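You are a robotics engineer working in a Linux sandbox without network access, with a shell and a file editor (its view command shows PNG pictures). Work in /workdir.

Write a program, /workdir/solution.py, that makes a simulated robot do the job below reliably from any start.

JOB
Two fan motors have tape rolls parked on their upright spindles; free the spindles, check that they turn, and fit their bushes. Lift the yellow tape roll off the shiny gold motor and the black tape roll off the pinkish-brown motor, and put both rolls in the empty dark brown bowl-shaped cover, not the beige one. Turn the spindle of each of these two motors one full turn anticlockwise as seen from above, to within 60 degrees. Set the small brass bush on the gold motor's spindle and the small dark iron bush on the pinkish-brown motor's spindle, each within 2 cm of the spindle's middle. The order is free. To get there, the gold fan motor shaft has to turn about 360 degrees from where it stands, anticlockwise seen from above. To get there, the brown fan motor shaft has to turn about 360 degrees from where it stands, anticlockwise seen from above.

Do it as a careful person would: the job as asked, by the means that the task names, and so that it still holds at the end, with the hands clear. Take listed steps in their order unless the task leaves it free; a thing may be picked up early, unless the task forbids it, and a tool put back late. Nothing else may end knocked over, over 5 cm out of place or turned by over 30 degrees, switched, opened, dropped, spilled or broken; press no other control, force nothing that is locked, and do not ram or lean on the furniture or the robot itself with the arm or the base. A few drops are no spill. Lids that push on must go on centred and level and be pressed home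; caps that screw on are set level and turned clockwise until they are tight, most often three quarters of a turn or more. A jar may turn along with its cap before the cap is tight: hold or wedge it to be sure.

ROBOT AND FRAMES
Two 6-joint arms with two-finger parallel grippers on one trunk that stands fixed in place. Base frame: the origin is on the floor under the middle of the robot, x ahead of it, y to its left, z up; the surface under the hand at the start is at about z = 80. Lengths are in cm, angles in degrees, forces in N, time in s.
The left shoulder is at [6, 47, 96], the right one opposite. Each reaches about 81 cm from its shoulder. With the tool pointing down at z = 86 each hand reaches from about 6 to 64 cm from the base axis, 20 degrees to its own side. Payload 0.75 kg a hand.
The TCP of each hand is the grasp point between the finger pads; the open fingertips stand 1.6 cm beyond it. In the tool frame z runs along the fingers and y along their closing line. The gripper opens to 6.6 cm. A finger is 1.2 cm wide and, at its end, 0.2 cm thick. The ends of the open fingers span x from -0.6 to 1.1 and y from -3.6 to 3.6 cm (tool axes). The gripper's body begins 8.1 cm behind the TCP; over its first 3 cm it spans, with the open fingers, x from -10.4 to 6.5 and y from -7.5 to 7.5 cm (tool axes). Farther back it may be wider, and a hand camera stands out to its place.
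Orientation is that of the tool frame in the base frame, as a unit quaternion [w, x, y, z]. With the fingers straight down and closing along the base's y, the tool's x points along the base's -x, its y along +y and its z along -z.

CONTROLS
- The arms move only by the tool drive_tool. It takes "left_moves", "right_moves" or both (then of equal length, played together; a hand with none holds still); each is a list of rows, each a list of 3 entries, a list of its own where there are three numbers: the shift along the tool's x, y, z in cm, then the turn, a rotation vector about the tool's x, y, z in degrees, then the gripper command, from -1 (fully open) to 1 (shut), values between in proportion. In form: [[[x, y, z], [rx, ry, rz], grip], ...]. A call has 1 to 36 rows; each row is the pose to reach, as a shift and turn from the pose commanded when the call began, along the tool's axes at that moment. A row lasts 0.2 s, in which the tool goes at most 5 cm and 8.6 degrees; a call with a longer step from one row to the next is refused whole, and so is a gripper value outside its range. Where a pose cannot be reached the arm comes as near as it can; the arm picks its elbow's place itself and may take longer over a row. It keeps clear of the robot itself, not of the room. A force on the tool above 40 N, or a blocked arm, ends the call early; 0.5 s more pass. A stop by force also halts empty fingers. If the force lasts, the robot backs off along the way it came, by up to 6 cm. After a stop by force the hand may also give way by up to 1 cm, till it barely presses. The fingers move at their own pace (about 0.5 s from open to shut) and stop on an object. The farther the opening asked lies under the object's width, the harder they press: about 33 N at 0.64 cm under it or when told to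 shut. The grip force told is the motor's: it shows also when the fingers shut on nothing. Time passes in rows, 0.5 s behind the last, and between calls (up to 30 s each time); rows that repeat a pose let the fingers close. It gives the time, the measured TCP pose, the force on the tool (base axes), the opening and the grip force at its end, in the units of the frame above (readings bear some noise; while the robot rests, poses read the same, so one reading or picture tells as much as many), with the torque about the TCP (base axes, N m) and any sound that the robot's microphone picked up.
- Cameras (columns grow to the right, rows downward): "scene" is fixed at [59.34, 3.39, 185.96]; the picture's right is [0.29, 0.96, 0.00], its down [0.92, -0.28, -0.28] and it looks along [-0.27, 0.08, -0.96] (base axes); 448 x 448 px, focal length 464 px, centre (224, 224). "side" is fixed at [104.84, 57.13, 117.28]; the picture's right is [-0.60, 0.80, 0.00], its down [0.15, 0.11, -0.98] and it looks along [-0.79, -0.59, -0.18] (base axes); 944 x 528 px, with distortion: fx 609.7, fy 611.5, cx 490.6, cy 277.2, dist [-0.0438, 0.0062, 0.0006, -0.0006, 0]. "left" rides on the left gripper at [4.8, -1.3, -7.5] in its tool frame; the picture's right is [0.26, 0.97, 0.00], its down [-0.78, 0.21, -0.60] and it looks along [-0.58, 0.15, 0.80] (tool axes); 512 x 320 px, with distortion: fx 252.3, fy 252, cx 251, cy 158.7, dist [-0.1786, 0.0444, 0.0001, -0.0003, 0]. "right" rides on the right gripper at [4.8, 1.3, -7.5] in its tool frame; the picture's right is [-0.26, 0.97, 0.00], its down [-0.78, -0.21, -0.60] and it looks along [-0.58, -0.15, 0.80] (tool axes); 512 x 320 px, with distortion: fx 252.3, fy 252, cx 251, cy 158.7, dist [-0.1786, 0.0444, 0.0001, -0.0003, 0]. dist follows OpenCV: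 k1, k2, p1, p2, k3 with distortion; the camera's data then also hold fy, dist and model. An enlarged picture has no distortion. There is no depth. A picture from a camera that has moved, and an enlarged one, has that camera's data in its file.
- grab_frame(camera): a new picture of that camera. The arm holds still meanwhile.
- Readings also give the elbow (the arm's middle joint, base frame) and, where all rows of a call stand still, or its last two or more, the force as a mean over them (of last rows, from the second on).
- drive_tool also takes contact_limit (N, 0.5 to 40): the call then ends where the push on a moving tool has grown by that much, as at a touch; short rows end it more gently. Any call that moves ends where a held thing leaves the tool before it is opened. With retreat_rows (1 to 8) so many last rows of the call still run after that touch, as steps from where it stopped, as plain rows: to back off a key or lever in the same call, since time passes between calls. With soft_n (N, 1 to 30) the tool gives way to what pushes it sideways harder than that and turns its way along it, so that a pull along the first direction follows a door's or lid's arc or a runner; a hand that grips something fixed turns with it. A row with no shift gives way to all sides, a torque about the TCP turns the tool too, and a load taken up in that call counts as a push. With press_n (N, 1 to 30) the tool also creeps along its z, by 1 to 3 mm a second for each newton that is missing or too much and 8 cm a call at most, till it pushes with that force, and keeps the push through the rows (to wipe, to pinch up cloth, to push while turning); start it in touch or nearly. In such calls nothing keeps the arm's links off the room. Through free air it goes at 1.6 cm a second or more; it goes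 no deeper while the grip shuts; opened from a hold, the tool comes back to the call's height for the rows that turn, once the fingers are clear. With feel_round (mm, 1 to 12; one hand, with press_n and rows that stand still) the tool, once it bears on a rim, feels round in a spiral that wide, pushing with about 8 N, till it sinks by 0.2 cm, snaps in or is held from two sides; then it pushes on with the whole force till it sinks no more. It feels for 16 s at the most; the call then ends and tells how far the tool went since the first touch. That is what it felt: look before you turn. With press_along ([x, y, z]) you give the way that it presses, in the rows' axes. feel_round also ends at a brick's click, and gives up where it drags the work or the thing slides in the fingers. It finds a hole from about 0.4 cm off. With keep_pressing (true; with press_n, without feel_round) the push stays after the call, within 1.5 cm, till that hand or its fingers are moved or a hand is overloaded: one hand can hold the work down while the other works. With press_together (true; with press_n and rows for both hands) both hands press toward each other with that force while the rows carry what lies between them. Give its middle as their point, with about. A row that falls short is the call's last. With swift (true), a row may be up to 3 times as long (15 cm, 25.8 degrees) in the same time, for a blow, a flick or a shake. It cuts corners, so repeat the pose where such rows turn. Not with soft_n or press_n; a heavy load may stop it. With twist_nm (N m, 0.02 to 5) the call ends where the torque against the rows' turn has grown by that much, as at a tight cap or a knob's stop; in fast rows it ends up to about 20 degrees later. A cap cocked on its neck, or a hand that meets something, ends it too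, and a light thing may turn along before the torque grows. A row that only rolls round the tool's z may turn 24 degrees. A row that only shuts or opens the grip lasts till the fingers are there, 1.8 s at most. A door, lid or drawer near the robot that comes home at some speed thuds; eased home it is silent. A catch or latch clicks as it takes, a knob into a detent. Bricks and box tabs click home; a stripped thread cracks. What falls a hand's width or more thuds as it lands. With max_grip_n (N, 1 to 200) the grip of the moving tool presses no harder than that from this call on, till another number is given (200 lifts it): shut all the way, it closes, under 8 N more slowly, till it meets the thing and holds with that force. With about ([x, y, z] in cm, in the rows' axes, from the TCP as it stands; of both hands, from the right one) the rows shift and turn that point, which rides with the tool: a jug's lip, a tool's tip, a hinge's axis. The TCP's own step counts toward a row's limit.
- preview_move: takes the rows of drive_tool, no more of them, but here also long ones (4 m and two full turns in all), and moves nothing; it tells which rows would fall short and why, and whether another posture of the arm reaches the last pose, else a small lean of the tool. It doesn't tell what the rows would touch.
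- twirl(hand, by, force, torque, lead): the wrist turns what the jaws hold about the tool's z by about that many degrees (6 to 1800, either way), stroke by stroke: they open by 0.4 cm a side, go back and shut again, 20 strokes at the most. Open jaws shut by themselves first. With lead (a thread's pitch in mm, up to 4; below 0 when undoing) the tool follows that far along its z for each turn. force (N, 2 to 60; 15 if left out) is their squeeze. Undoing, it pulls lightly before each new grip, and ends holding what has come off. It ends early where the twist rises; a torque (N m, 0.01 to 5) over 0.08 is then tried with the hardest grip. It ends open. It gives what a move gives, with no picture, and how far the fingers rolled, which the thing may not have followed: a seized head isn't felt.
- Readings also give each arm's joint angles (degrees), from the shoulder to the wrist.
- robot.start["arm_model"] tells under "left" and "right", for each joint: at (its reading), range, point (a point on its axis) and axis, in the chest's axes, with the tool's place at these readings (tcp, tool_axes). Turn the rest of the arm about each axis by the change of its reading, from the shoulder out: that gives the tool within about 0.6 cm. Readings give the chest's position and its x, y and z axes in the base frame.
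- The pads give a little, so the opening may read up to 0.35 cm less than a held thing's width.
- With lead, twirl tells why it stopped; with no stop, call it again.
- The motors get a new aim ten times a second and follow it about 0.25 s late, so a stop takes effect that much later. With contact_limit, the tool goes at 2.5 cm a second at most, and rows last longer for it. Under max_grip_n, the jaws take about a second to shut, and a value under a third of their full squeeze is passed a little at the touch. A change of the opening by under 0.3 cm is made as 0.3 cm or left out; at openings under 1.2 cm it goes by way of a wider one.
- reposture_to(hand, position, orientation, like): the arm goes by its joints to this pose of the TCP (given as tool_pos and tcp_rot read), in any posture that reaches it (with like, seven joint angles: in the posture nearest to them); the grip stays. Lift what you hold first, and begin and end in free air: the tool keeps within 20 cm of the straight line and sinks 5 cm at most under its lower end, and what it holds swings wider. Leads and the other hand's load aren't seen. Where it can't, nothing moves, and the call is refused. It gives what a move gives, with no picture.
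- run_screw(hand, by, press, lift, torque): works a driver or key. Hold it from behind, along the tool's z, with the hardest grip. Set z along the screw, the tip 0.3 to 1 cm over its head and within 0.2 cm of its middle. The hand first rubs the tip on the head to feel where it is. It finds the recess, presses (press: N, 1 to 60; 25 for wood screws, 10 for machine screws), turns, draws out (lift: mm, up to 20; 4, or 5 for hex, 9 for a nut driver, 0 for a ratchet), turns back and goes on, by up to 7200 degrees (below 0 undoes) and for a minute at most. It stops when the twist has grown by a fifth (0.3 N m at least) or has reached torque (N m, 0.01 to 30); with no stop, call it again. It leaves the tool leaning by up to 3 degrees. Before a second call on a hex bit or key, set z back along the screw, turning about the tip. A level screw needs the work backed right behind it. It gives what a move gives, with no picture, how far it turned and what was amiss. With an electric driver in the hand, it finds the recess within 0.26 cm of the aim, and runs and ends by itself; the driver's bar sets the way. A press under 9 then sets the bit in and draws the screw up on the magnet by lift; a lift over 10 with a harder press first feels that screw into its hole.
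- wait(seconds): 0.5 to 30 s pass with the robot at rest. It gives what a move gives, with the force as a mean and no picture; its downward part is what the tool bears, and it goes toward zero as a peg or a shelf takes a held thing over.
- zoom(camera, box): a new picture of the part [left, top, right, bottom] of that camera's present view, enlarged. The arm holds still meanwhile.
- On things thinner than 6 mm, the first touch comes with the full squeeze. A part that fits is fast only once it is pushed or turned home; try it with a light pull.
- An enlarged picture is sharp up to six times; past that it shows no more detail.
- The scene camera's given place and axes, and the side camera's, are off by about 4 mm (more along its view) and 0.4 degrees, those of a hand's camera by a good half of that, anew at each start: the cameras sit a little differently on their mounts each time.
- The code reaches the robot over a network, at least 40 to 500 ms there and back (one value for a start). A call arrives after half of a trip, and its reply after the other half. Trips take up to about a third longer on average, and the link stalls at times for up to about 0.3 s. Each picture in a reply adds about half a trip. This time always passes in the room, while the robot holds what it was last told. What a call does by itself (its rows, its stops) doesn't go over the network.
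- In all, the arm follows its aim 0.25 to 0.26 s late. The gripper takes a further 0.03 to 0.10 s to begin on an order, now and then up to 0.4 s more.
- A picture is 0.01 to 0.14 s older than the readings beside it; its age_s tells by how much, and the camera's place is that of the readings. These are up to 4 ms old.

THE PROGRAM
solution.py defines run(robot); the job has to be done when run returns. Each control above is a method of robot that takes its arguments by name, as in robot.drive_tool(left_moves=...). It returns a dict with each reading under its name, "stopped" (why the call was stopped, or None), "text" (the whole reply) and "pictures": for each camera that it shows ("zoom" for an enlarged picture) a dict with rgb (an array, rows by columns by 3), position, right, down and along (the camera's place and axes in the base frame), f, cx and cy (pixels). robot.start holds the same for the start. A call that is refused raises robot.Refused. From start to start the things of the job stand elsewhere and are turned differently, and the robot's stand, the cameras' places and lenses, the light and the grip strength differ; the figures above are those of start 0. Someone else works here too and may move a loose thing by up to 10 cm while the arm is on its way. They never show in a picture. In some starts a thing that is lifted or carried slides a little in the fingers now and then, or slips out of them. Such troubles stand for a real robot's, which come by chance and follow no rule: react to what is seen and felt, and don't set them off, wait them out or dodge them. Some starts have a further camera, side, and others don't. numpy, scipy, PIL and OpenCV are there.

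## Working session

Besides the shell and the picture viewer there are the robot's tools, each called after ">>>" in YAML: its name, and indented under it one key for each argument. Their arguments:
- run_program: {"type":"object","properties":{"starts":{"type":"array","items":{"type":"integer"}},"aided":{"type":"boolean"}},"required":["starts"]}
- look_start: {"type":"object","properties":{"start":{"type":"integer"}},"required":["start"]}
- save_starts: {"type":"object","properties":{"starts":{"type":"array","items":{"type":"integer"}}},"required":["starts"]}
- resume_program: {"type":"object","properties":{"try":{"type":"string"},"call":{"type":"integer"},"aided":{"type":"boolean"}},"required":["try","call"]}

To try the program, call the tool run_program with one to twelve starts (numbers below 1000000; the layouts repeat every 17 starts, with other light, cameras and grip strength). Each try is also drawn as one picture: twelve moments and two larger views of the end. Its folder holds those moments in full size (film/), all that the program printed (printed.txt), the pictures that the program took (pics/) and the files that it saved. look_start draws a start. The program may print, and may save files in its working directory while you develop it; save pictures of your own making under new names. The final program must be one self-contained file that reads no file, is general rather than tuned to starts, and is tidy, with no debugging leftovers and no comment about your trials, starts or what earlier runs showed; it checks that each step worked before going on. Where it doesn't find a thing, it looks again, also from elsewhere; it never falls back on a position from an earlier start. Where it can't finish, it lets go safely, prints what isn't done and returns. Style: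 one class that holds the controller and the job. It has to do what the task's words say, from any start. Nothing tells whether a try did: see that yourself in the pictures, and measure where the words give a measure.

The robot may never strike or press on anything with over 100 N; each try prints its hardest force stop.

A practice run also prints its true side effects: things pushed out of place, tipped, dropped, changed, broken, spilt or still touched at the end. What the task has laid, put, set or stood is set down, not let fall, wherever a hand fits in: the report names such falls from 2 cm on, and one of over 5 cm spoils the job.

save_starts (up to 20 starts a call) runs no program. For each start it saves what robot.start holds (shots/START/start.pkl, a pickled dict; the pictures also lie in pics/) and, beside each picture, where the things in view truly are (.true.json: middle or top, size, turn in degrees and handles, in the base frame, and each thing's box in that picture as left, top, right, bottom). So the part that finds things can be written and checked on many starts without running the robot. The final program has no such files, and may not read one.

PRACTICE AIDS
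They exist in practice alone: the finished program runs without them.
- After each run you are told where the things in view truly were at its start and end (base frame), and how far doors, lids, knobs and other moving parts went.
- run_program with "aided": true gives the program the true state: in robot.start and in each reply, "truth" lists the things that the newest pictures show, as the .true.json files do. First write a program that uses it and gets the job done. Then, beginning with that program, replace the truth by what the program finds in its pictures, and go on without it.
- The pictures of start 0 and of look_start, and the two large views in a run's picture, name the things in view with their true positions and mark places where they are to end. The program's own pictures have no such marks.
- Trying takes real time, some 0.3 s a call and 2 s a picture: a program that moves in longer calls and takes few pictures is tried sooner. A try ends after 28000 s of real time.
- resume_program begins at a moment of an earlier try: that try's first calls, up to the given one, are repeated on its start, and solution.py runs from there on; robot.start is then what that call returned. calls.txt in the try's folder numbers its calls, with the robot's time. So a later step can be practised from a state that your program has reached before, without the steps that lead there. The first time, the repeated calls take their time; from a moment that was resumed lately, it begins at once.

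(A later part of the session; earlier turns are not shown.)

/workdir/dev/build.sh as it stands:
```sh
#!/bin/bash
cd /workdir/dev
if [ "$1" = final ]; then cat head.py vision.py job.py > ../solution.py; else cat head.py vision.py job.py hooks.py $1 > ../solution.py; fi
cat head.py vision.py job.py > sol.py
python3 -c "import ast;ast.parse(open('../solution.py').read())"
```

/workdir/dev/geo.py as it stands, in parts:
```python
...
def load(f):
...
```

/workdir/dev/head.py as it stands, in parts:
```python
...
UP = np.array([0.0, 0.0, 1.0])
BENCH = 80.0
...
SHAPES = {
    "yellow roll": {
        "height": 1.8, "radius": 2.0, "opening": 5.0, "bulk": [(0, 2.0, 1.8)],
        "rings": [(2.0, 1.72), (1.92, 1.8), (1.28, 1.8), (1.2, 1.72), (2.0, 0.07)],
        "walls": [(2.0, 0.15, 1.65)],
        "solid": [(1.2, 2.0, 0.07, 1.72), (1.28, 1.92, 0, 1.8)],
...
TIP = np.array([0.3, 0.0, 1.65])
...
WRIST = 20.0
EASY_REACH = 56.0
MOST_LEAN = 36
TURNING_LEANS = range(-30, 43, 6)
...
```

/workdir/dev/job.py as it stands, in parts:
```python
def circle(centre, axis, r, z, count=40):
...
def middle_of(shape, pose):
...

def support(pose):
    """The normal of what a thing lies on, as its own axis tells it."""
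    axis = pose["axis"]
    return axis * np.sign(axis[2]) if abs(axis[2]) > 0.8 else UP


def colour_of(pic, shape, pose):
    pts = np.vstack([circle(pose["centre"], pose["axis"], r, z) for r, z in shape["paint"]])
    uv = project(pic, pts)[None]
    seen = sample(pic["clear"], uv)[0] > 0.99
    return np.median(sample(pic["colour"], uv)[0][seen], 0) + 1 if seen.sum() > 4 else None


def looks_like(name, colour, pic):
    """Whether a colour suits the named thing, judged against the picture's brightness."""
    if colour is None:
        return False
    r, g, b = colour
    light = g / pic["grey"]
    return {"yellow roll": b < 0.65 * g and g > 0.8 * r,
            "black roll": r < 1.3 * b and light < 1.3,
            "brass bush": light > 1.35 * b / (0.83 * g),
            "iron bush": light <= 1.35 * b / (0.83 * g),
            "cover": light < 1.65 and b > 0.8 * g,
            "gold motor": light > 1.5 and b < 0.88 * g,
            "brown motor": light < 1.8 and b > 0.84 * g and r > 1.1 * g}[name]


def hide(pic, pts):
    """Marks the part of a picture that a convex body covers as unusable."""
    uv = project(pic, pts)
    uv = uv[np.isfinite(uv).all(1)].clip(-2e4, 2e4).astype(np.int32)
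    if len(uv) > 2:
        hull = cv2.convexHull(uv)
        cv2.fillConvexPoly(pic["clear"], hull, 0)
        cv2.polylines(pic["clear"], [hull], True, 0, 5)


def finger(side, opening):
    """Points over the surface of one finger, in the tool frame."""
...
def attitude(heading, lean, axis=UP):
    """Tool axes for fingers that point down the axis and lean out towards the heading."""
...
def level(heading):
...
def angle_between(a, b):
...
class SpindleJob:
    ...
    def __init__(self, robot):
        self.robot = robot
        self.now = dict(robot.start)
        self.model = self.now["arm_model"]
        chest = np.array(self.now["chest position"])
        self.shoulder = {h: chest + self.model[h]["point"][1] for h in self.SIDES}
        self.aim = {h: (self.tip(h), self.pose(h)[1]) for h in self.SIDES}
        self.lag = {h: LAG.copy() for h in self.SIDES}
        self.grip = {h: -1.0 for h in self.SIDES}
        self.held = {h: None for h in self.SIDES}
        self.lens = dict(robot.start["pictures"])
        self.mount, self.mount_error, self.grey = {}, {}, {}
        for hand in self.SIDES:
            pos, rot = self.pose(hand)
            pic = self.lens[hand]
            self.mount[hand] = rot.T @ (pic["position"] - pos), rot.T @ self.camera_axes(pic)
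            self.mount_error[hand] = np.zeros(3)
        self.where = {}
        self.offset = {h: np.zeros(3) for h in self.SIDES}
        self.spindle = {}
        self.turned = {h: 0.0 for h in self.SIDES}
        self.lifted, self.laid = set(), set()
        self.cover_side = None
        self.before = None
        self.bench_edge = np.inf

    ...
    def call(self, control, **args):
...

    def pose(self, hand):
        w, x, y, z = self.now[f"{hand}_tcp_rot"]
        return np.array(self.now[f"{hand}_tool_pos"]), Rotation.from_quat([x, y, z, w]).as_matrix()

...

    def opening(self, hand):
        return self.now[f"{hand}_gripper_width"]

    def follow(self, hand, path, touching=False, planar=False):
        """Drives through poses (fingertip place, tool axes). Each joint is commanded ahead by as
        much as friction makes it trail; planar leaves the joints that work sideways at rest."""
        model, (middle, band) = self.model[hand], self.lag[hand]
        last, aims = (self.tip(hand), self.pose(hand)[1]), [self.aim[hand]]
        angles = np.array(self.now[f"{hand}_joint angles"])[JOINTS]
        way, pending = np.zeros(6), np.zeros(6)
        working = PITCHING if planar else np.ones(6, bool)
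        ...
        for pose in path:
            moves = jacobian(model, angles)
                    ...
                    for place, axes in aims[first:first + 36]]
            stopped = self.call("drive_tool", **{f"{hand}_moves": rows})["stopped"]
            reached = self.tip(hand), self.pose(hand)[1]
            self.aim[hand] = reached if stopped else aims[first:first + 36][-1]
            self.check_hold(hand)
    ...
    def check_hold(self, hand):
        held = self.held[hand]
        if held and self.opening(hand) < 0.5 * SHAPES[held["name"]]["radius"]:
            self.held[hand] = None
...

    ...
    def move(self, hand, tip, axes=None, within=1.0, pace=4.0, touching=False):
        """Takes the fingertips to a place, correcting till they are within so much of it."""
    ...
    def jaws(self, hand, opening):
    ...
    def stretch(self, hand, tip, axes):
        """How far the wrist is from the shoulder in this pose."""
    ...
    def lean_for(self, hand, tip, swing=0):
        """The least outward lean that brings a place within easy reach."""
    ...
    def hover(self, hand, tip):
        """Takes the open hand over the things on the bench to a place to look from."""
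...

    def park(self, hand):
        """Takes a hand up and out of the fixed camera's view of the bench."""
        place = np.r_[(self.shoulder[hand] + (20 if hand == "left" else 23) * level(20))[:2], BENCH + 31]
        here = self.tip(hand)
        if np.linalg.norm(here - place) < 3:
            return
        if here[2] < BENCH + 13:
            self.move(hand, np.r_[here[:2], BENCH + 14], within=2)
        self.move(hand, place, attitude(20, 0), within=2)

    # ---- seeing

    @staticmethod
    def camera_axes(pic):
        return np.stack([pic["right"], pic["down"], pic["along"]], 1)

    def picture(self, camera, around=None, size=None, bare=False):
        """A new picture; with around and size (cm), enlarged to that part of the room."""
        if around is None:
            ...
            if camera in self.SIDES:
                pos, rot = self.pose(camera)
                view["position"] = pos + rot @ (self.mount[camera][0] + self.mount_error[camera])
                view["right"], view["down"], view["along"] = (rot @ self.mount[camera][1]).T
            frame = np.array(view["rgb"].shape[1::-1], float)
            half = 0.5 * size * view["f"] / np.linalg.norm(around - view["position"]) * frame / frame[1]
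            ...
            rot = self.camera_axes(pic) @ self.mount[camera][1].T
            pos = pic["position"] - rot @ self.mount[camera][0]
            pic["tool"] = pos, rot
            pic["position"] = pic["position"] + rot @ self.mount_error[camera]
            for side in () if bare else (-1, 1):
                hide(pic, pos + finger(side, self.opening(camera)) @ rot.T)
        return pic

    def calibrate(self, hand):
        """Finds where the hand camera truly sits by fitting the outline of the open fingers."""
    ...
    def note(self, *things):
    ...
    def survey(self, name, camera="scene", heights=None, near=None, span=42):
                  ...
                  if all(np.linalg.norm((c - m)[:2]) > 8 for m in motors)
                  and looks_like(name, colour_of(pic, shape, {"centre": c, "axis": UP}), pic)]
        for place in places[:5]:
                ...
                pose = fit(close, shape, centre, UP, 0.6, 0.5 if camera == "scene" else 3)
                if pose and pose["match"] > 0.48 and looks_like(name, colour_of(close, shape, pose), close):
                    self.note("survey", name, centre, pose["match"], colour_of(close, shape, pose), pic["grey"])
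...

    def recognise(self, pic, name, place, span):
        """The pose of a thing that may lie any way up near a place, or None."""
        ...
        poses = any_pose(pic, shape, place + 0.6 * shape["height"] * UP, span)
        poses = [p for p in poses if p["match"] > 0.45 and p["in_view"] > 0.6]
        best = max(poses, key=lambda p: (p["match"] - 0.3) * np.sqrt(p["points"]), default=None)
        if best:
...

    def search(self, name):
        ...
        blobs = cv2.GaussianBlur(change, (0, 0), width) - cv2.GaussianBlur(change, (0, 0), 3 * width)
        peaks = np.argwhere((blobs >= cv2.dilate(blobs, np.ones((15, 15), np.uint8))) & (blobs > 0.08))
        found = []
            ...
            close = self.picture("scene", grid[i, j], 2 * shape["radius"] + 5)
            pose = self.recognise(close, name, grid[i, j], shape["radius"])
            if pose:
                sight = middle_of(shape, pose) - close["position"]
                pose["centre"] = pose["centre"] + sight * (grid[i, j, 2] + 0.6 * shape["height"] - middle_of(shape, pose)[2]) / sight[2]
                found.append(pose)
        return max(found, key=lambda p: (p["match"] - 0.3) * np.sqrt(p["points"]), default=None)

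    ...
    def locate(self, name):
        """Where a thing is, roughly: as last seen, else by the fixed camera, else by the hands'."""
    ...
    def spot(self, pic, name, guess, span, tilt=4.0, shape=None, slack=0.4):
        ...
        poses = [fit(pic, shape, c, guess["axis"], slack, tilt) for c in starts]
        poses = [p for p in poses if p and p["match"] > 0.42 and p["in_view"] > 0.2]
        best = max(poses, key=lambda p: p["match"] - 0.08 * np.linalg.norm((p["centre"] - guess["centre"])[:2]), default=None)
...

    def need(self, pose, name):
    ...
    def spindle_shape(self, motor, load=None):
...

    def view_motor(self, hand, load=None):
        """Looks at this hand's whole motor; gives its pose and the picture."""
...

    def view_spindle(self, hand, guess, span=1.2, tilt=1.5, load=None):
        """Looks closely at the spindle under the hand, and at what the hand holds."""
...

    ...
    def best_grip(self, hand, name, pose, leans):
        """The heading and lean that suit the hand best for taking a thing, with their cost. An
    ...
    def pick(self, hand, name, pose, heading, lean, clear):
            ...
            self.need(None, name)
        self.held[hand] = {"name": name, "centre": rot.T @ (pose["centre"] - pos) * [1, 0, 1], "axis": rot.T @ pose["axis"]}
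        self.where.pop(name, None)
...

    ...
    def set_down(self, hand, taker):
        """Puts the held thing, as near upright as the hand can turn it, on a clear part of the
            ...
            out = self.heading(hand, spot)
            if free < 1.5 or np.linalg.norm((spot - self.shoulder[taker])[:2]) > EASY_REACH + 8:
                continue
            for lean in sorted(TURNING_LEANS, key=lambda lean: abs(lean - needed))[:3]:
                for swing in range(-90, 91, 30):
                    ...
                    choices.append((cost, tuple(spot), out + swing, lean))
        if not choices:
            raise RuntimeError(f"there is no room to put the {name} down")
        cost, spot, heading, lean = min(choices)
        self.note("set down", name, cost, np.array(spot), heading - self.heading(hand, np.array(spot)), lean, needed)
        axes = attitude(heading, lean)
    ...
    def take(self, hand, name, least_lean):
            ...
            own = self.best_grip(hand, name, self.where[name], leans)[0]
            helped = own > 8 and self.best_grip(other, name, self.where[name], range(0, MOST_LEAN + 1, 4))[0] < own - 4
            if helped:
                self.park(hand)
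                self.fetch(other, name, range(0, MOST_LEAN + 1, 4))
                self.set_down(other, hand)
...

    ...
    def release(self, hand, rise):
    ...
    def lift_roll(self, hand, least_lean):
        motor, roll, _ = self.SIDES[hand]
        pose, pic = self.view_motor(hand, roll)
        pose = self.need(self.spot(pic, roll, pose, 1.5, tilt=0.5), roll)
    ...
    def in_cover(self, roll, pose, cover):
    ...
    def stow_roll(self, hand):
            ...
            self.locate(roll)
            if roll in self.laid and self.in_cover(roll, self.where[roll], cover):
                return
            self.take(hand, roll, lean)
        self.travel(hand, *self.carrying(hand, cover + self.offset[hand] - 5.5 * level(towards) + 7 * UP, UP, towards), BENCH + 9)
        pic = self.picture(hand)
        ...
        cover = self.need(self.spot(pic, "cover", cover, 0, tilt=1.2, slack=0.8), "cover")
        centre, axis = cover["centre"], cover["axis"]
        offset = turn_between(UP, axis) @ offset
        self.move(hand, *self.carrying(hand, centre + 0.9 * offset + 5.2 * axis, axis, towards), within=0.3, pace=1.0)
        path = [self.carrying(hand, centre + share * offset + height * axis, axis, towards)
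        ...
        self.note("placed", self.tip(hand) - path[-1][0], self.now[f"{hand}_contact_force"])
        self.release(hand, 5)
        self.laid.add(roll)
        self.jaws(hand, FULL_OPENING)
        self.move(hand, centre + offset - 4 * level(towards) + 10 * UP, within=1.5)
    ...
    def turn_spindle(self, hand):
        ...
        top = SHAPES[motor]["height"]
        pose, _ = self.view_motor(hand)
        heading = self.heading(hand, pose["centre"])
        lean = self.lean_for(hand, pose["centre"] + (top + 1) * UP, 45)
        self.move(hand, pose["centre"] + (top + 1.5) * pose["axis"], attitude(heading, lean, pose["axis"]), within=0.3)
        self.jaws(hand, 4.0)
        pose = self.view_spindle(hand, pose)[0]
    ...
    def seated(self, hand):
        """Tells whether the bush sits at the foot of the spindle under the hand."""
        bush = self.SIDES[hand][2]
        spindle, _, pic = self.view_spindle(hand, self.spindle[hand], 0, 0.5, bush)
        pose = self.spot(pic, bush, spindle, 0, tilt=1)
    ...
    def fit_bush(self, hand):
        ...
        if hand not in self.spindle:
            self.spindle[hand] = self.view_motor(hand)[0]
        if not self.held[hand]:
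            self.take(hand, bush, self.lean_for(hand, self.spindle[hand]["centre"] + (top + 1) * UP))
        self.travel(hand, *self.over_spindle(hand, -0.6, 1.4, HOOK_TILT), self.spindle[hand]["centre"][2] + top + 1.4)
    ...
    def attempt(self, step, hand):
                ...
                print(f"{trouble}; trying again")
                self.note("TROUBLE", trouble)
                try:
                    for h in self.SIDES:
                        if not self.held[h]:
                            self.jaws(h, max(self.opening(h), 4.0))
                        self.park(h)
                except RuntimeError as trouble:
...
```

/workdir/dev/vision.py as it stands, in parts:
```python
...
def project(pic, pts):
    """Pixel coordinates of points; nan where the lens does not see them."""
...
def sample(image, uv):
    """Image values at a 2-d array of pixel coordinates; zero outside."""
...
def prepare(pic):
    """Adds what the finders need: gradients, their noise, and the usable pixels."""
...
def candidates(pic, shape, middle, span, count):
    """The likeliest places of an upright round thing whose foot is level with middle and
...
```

```bash
cd /workdir && python3 - <<'E'
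s=open('dev/job.py').read()
def rep(old,new,count=1):
    global s
    assert s.count(old)>=1, old
    s=s.replace(old,new) if count==0 else s.replace(old,new,count)
rep('''        self.aim = {h: (self.tip(h), self.pose(h)[1]) for h in self.SIDES}
''','''        self.aim = {h: self.reading(h) for h in self.SIDES}
        self.tilt_error = {h: np.zeros(3) for h in self.SIDES}
''')
rep('''            pos, rot = self.pose(hand)
            pic = self.lens[hand]
            self.mount[hand] = rot.T @ (pic["position"] - pos), rot.T @ self.camera_axes(pic)
''','''            tip, rot = self.reading(hand)
            pic = self.lens[hand]
            self.mount[hand] = rot.T @ (pic["position"] - tip), rot.T @ self.camera_axes(pic)
''')
a=s.index('    def pose(self'); b=s.index('    def opening(self')
s=s[:a]+'''    def reading(self, hand):
        """The fingertips' place and the tool's axes as the arm reads them."""
        w, x, y, z = self.now[f"{hand}_tcp_rot"]
        rot = Rotation.from_quat([x, y, z, w]).as_matrix()
        return self.now[f"{hand}_tool_pos"] + rot @ TIP, rot

    def skew(self, hand, tip):
        """The rotation from the axes that the arm reads to the true ones; it swings with the arm."""
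        swing = Rotation.from_euler("z", self.heading(hand, tip), degrees=True)
        return Rotation.from_rotvec(swing.apply(self.tilt_error[hand])).as_matrix()

    def tip(self, hand):
        return self.reading(hand)[0]

    def axes(self, hand):
        tip, rot = self.reading(hand)
        return self.skew(hand, tip) @ rot

'''+s[b:]
rep('''        last, aims = (self.tip(hand), self.pose(hand)[1]), [self.aim[hand]]
''','''        path = [(tip, self.skew(hand, tip).T @ axes) for tip, axes in path]
        if max(self.stretch(hand, *pose) for pose in path) > max(FULL_REACH, self.stretch(hand, *self.reading(hand))):
            raise RuntimeError(f"the {hand} hand cannot reach so far")
        last, aims = self.reading(hand), [self.aim[hand]]
''')
rep('''            stopped = self.call("drive_tool", **{f"{hand}_moves": rows})["stopped"]
            reached = self.tip(hand), self.pose(hand)[1]
''','''            reply = self.call("drive_tool", **{f"{hand}_moves": rows})
            stopped = reply["stopped"] or ("out of reach" if "out of reach" in reply["text"] else None)
            reached = self.reading(hand)
''')
rep('self.opening(hand) < 0.5 * SHAPES[held["name"]]["radius"]','self.opening(hand) < 1.2 * SHAPES[held["name"]]["radius"]')
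rep('self.pose(hand)[1]','self.axes(hand)',0)
rep('''        pivot, start, rot = self.shoulder[hand], self.tip(hand), self.axes(hand)
''','''        pivot, start = self.shoulder[hand], self.tip(hand)
''')
a=s.index('    def park(self'); b=s.index('    # ---- seeing')
s=s[:a]+'''    def park(self, hand):
        """Takes a hand up and out of the fixed camera's view of the bench, and there sets the
        arm's command anew."""
        place = np.r_[(self.shoulder[hand] + (20 if hand == "left" else 23) * level(20))[:2], BENCH + 31]
        here, axes = self.tip(hand), attitude(20, 0)
        if np.linalg.norm(here - place) < 3:
            return
        if here[2] < BENCH + 13:
            self.move(hand, np.r_[here[:2], min(here[2] + 5, BENCH + 14)], within=2.5)
            here = np.r_[(here - 2 * level(self.heading(hand, here)))[:2], BENCH + 15]
            self.move(hand, here, attitude(self.heading(hand, here), self.lean_for(hand, here)), within=2.5)
        self.move(hand, place, axes, within=2.5)
        x, y, z, w = Rotation.from_matrix(axes).as_quat()
        self.call("reposture_to", hand=hand, position=(place - axes @ TIP).tolist(), orientation=[w, x, y, z],
                  like=self.now[f"{hand}_joint angles"])
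        self.aim[hand] = place, axes

'''+s[b:]
rep('''                pos, rot = self.pose(camera)
                view["position"] = pos + rot @ (self.mount[camera][0] + self.mount_error[camera])
                view["right"], view["down"], view["along"] = (rot @ self.mount[camera][1]).T
''','''                self.place_camera(view, camera, self.tip(camera), self.axes(camera))
''')
rep('''            pos = pic["position"] - rot @ self.mount[camera][0]
            pic["tool"] = pos, rot
            pic["position"] = pic["position"] + rot @ self.mount_error[camera]
            for side in () if bare else (-1, 1):
                hide(pic, pos + finger(side, self.opening(camera)) @ rot.T)
''','''            tip = pic["position"] - rot @ self.mount[camera][0]
            self.place_camera(pic, camera, tip, self.skew(camera, tip) @ rot)
            pos, rot = pic["tool"]
            for side in () if bare else (-1, 1):
                hide(pic, pos + finger(side, self.opening(camera)) @ rot.T)
''')
rep('''    def picture(self''','''    def place_camera(self, pic, hand, tip, axes):
        """Gives a hand's picture the camera's place and axes for a true pose of the tool."""
        pic["tool"] = tip - axes @ TIP, axes
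        pic["position"] = tip + axes @ (self.mount[hand][0] + self.mount_error[hand])
        pic["right"], pic["down"], pic["along"] = (axes @ self.mount[hand][1]).T

    def picture(self''')
a=s.index('    def view_motor(self'); b=s.index('    def view_spindle(self')
s=s[:a]+'''    def view_motor(self, hand):
        """Looks at this hand's whole motor, whose upright axis also shows how far the tool is
        tilted from its reading. Gives the motor's pose and the picture."""
        motor, roll, _ = self.SIDES[hand]
        shape = self.spindle_shape(motor, None if roll in self.lifted else roll)
        pose = {"centre": self.locate(motor), "axis": UP}
        heading = self.heading(hand, pose["centre"])
        self.hover(hand, pose["centre"] - 7 * level(heading) + 9 * UP)
        self.calibrate(hand)
        for _ in range(3):
            pic = self.picture(hand)
            pose = self.need(self.spot(pic, motor, dict(pose, axis=UP), 4, shape=shape), motor)
            if angle_between(pose["axis"], UP) < 0.7:
                break
            self.tilt_error[hand] += Rotation.from_euler("z", -heading, degrees=True).apply(np.cross(pose["axis"], UP))
        self.spindle[hand] = pose
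        return pose, pic

'''+s[b:]
rep('pose, pic = self.view_motor(hand, roll)','pose, pic = self.view_motor(hand)')
rep('''        pos, rot = self.pose(hand)
        self.jaws(hand, 0)
''','''        tip, axes = self.tip(hand), self.axes(hand)
        self.jaws(hand, 0)
''')
rep('''"centre": rot.T @ (pose["centre"] - pos) * [1, 0, 1], "axis": rot.T @ pose["axis"]}''','''"centre": axes.T @ (pose["centre"] - tip) * [1, 0, 1] + TIP, "axis": axes.T @ pose["axis"]}''')
# colours
a=s.index('def colour_of('); b=s.index('def hide(')
s=s[:a]+'''def colour_of(pic, shape, pose):
    r, z = shape["paint"]
    uv = project(pic, circle(pose["centre"], pose["axis"], r, z if pose["axis"][2] > 0.8 else 0.5 * z))[None]
    seen = sample(pic["clear"], uv)[0] > 0.99
    return np.median(sample(pic["colour"], uv)[0][seen], 0) + 1 if seen.sum() > 4 else None


def looks_like(name, pic, pose, doubt=0.0):
    """Whether the colour at a pose suits the named thing, judged against the picture's
    brightness. With doubt it only has to be not plainly wrong."""
    colour = colour_of(pic, SHAPES[name], pose)
    if colour is None:
        return doubt > 0
    red, blue, light = colour[0] / colour[1], colour[2] / colour[1], colour[1] / pic["grey"]
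    brassy = (0.815 - blue) / 0.05 + np.log(light / 1.25) / 0.35
    return {"yellow roll": blue < 0.65 and red < 1.25,
            "black roll": blue > 0.7 and red < 1.3 and light < 1.3 + doubt,
            "brass bush": brassy > -doubt,
            "iron bush": brassy < doubt,
            "cover": light < 1.65 + doubt and blue > 0.8 - 0.1 * doubt,
            "gold motor": doubt > 0 or (light > 1.5 and blue < 0.88),
            "brown motor": doubt > 0 or (light < 1.8 and blue > 0.84 and red > 1.1)}[name]


'''+s[b:]
rep('''looks_like(name, colour_of(pic, shape, {"centre": c, "axis": UP}), pic)]''','''looks_like(name, pic, {"centre": c, "axis": UP})]''')
rep('looks_like(name, colour_of(close, shape, pose), close)','looks_like(name, close, pose)')
rep('''if p["match"] > 0.45 and p["in_view"] > 0.6]''','''if p["match"] > least and p["in_view"] > 0.6 and looks_like(name, pic, p, 1.0)]''')
rep('def recognise(self, pic, name, place, span):','def recognise(self, pic, name, place, span, least=0.45):')
rep('''            pose = self.recognise(close, name, grid[i, j], shape["radius"])
            if pose:
                sight = middle_of(shape, pose) - close["position"]
                pose["centre"] = pose["centre"] + sight * (grid[i, j, 2] + 0.6 * shape["height"] - middle_of(shape, pose)[2]) / sight[2]
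                found.append(pose)
''','''            found.append(self.recognise(close, name, grid[i, j], shape["radius"], 0.55))
''')
rep('''return max(found, key=lambda p: (p["match"] - 0.3) * np.sqrt(p["points"]), default=None)''','''return max(filter(None, found), key=merit, default=None)''')
rep('''max(poses, key=lambda p: (p["match"] - 0.3) * np.sqrt(p["points"]), default=None)''','''max(poses, key=merit, default=None)''')
rep('(blobs > 0.08))','(blobs > 0.2))')
rep('''def support(pose):''','''def merit(pose):
    """How surely a fit is right: more matched edge counts for more."""
    return (pose["match"] - 0.3) * np.sqrt(pose["points"])


def support(pose):''')
rep('''if p and p["match"] > 0.42 and p["in_view"] > 0.2]''','''if p and p["match"] > 0.42 and p["in_view"] > 0.2 and looks_like(name, pic, p, 1.0)]''')
# set down, take
rep('EASY_REACH + 8:','EASY_REACH + 10:')
rep('''            for lean in sorted(TURNING_LEANS, key=lambda lean: abs(lean - needed))[:3]:''','''            for lean in sorted(TURNING_LEANS, key=lambda lean: abs(lean - needed))[:7:2]:''')
rep('''        if not choices:
            raise RuntimeError(f"there is no room to put the {name} down")
        cost, spot, heading, lean = min(choices)
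''','''        cost, spot, heading, lean = min(choices, default=(np.inf, None, None, None))
        if cost > 15 + abs(needed) / 5:
            raise RuntimeError(f"there is no room to put the {name} down")
''')
rep('''            helped = own > 8 and self.best_grip(other, name, self.where[name], range(0, MOST_LEAN + 1, 4))[0] < own - 4
            if helped:
                self.park(hand)
''','''            if own > 14 and self.best_grip(other, name, self.where[name], range(0, MOST_LEAN + 1, 4))[0] < own - 6:
                self.park(hand)
                if other not in self.spindle:
                    self.view_motor(other)
''')
rep('''        centre, axis = cover["centre"], cover["axis"]
''','''        centre, axis = cover["centre"], cover["axis"]
        self.laid.add(roll)
''')
rep('''        self.release(hand, 5)
        self.laid.add(roll)
''','''        self.release(hand, 5)
''')
rep('''            if roll in self.laid and self.in_cover(roll, self.where[roll], cover):
                return
''','''            if roll in self.laid and self.in_cover(roll, self.where[roll], cover):
                return
            self.laid.discard(roll)
''')
rep('''        """Tells whether the bush sits at the foot of the spindle under the hand."""
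        bush = self.SIDES[hand][2]
''','''        """Looks whether the bush sits at the foot of its spindle."""
        motor, _, bush = self.SIDES[hand]
        place = self.spindle[hand]["centre"]
        self.hover(hand, place - level(self.heading(hand, place)) + (SHAPES[motor]["height"] + 2.5) * UP)
''')
rep('''self.view_spindle(hand, self.spindle[hand], 0, 0.5, bush)''','''self.view_spindle(hand, self.spindle[hand], 0.8, 1.0, bush)''')
rep('''            self.spindle[hand] = self.view_motor(hand)[0]
        if not self.held[hand]:
''','''            self.view_motor(hand)
        if not self.held[hand]:
            if bush in self.lifted and self.seated(hand):
                return
''')
rep('''                    self.note("TROUBLE", trouble)
        return False
''','''                    self.note("TROUBLE", trouble)
        for h in self.SIDES:
            if self.held[h]:
                self.set_down(h, h)
        return False
''')
open('dev/job.py','w').write(s)
h=open('dev/head.py').read()
import re
h=re.sub(r'"paint": \[\((.*?)\)\]',r'"paint": (\1)',h)
h=h.replace("EASY_REACH = 56.0","EASY_REACH, FULL_REACH = 56.0, 59.6")
open('dev/head.py','w').write(h)
E
grep -n "self.pose(" dev/job.py; dev/build.sh; cat > /tmp/t.py <<'E'
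import sys,pickle,glob,numpy as np
sys.path.insert(0,'/workdir/dev');import sol
# colour margins of the scene survey over the saved starts
import json
out={}
for st in range(37):
    s=pickle.load(open(f'/workdir/shots/{st}/start.pkl','rb')); pic=sol.prepare(s['pictures']['scene']); pic['grey']=float(np.median(pic['colour'][...,1]))
    T=json.load(open(glob.glob(f'/workdir/shots/{st}/pics/*scene.true.json')[0])); T=T if isinstance(T,list) else T['things']
    for n,tn in (('brass bush','brass shaft bush'),('iron bush','iron shaft bush')):
        t=[x for x in T if x['name']==tn]
        if not t: continue
        c=sol.candidates(pic,sol.SHAPES[n],np.r_[t[0]['centre'][:2],80.],1.5,1)
        if not c or c[0][1]<0.15: continue
        col=sol.colour_of(pic,sol.SHAPES[n],{'centre':c[0][0],'axis':sol.UP})
        out.setdefault(n,[]).append((round((0.815-col[2]/col[1])/0.05+np.log(col[1]/pic['grey']/1.25)/0.35,1),st))
for n,v in out.items(): v=sorted(v); print(n,len(v),[(float(a),b) for a,b in v[:5]+v[-5:]])
E
python3 /tmp/t.py
```

```text
brass bush 37 [(1.100000023841858, 25), (1.399999976158142, 22), (1.399999976158142, 23), (1.5, 1), (1.5, 2), (2.5, 14), (2.5, 20), (2.9000000953674316, 10), (3.0, 27), (3.0999999046325684, 3)]
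iron bush 37 [(-4.300000190734863, 8), (-2.700000047683716, 0), (-2.700000047683716, 19), (-2.5999999046325684, 1), (-2.5999999046325684, 34), (-1.600000023841858, 29), (-1.5, 21), (-1.399999976158142, 13), (-1.2999999523162842, 4), (-1.2000000476837158, 12)]
```

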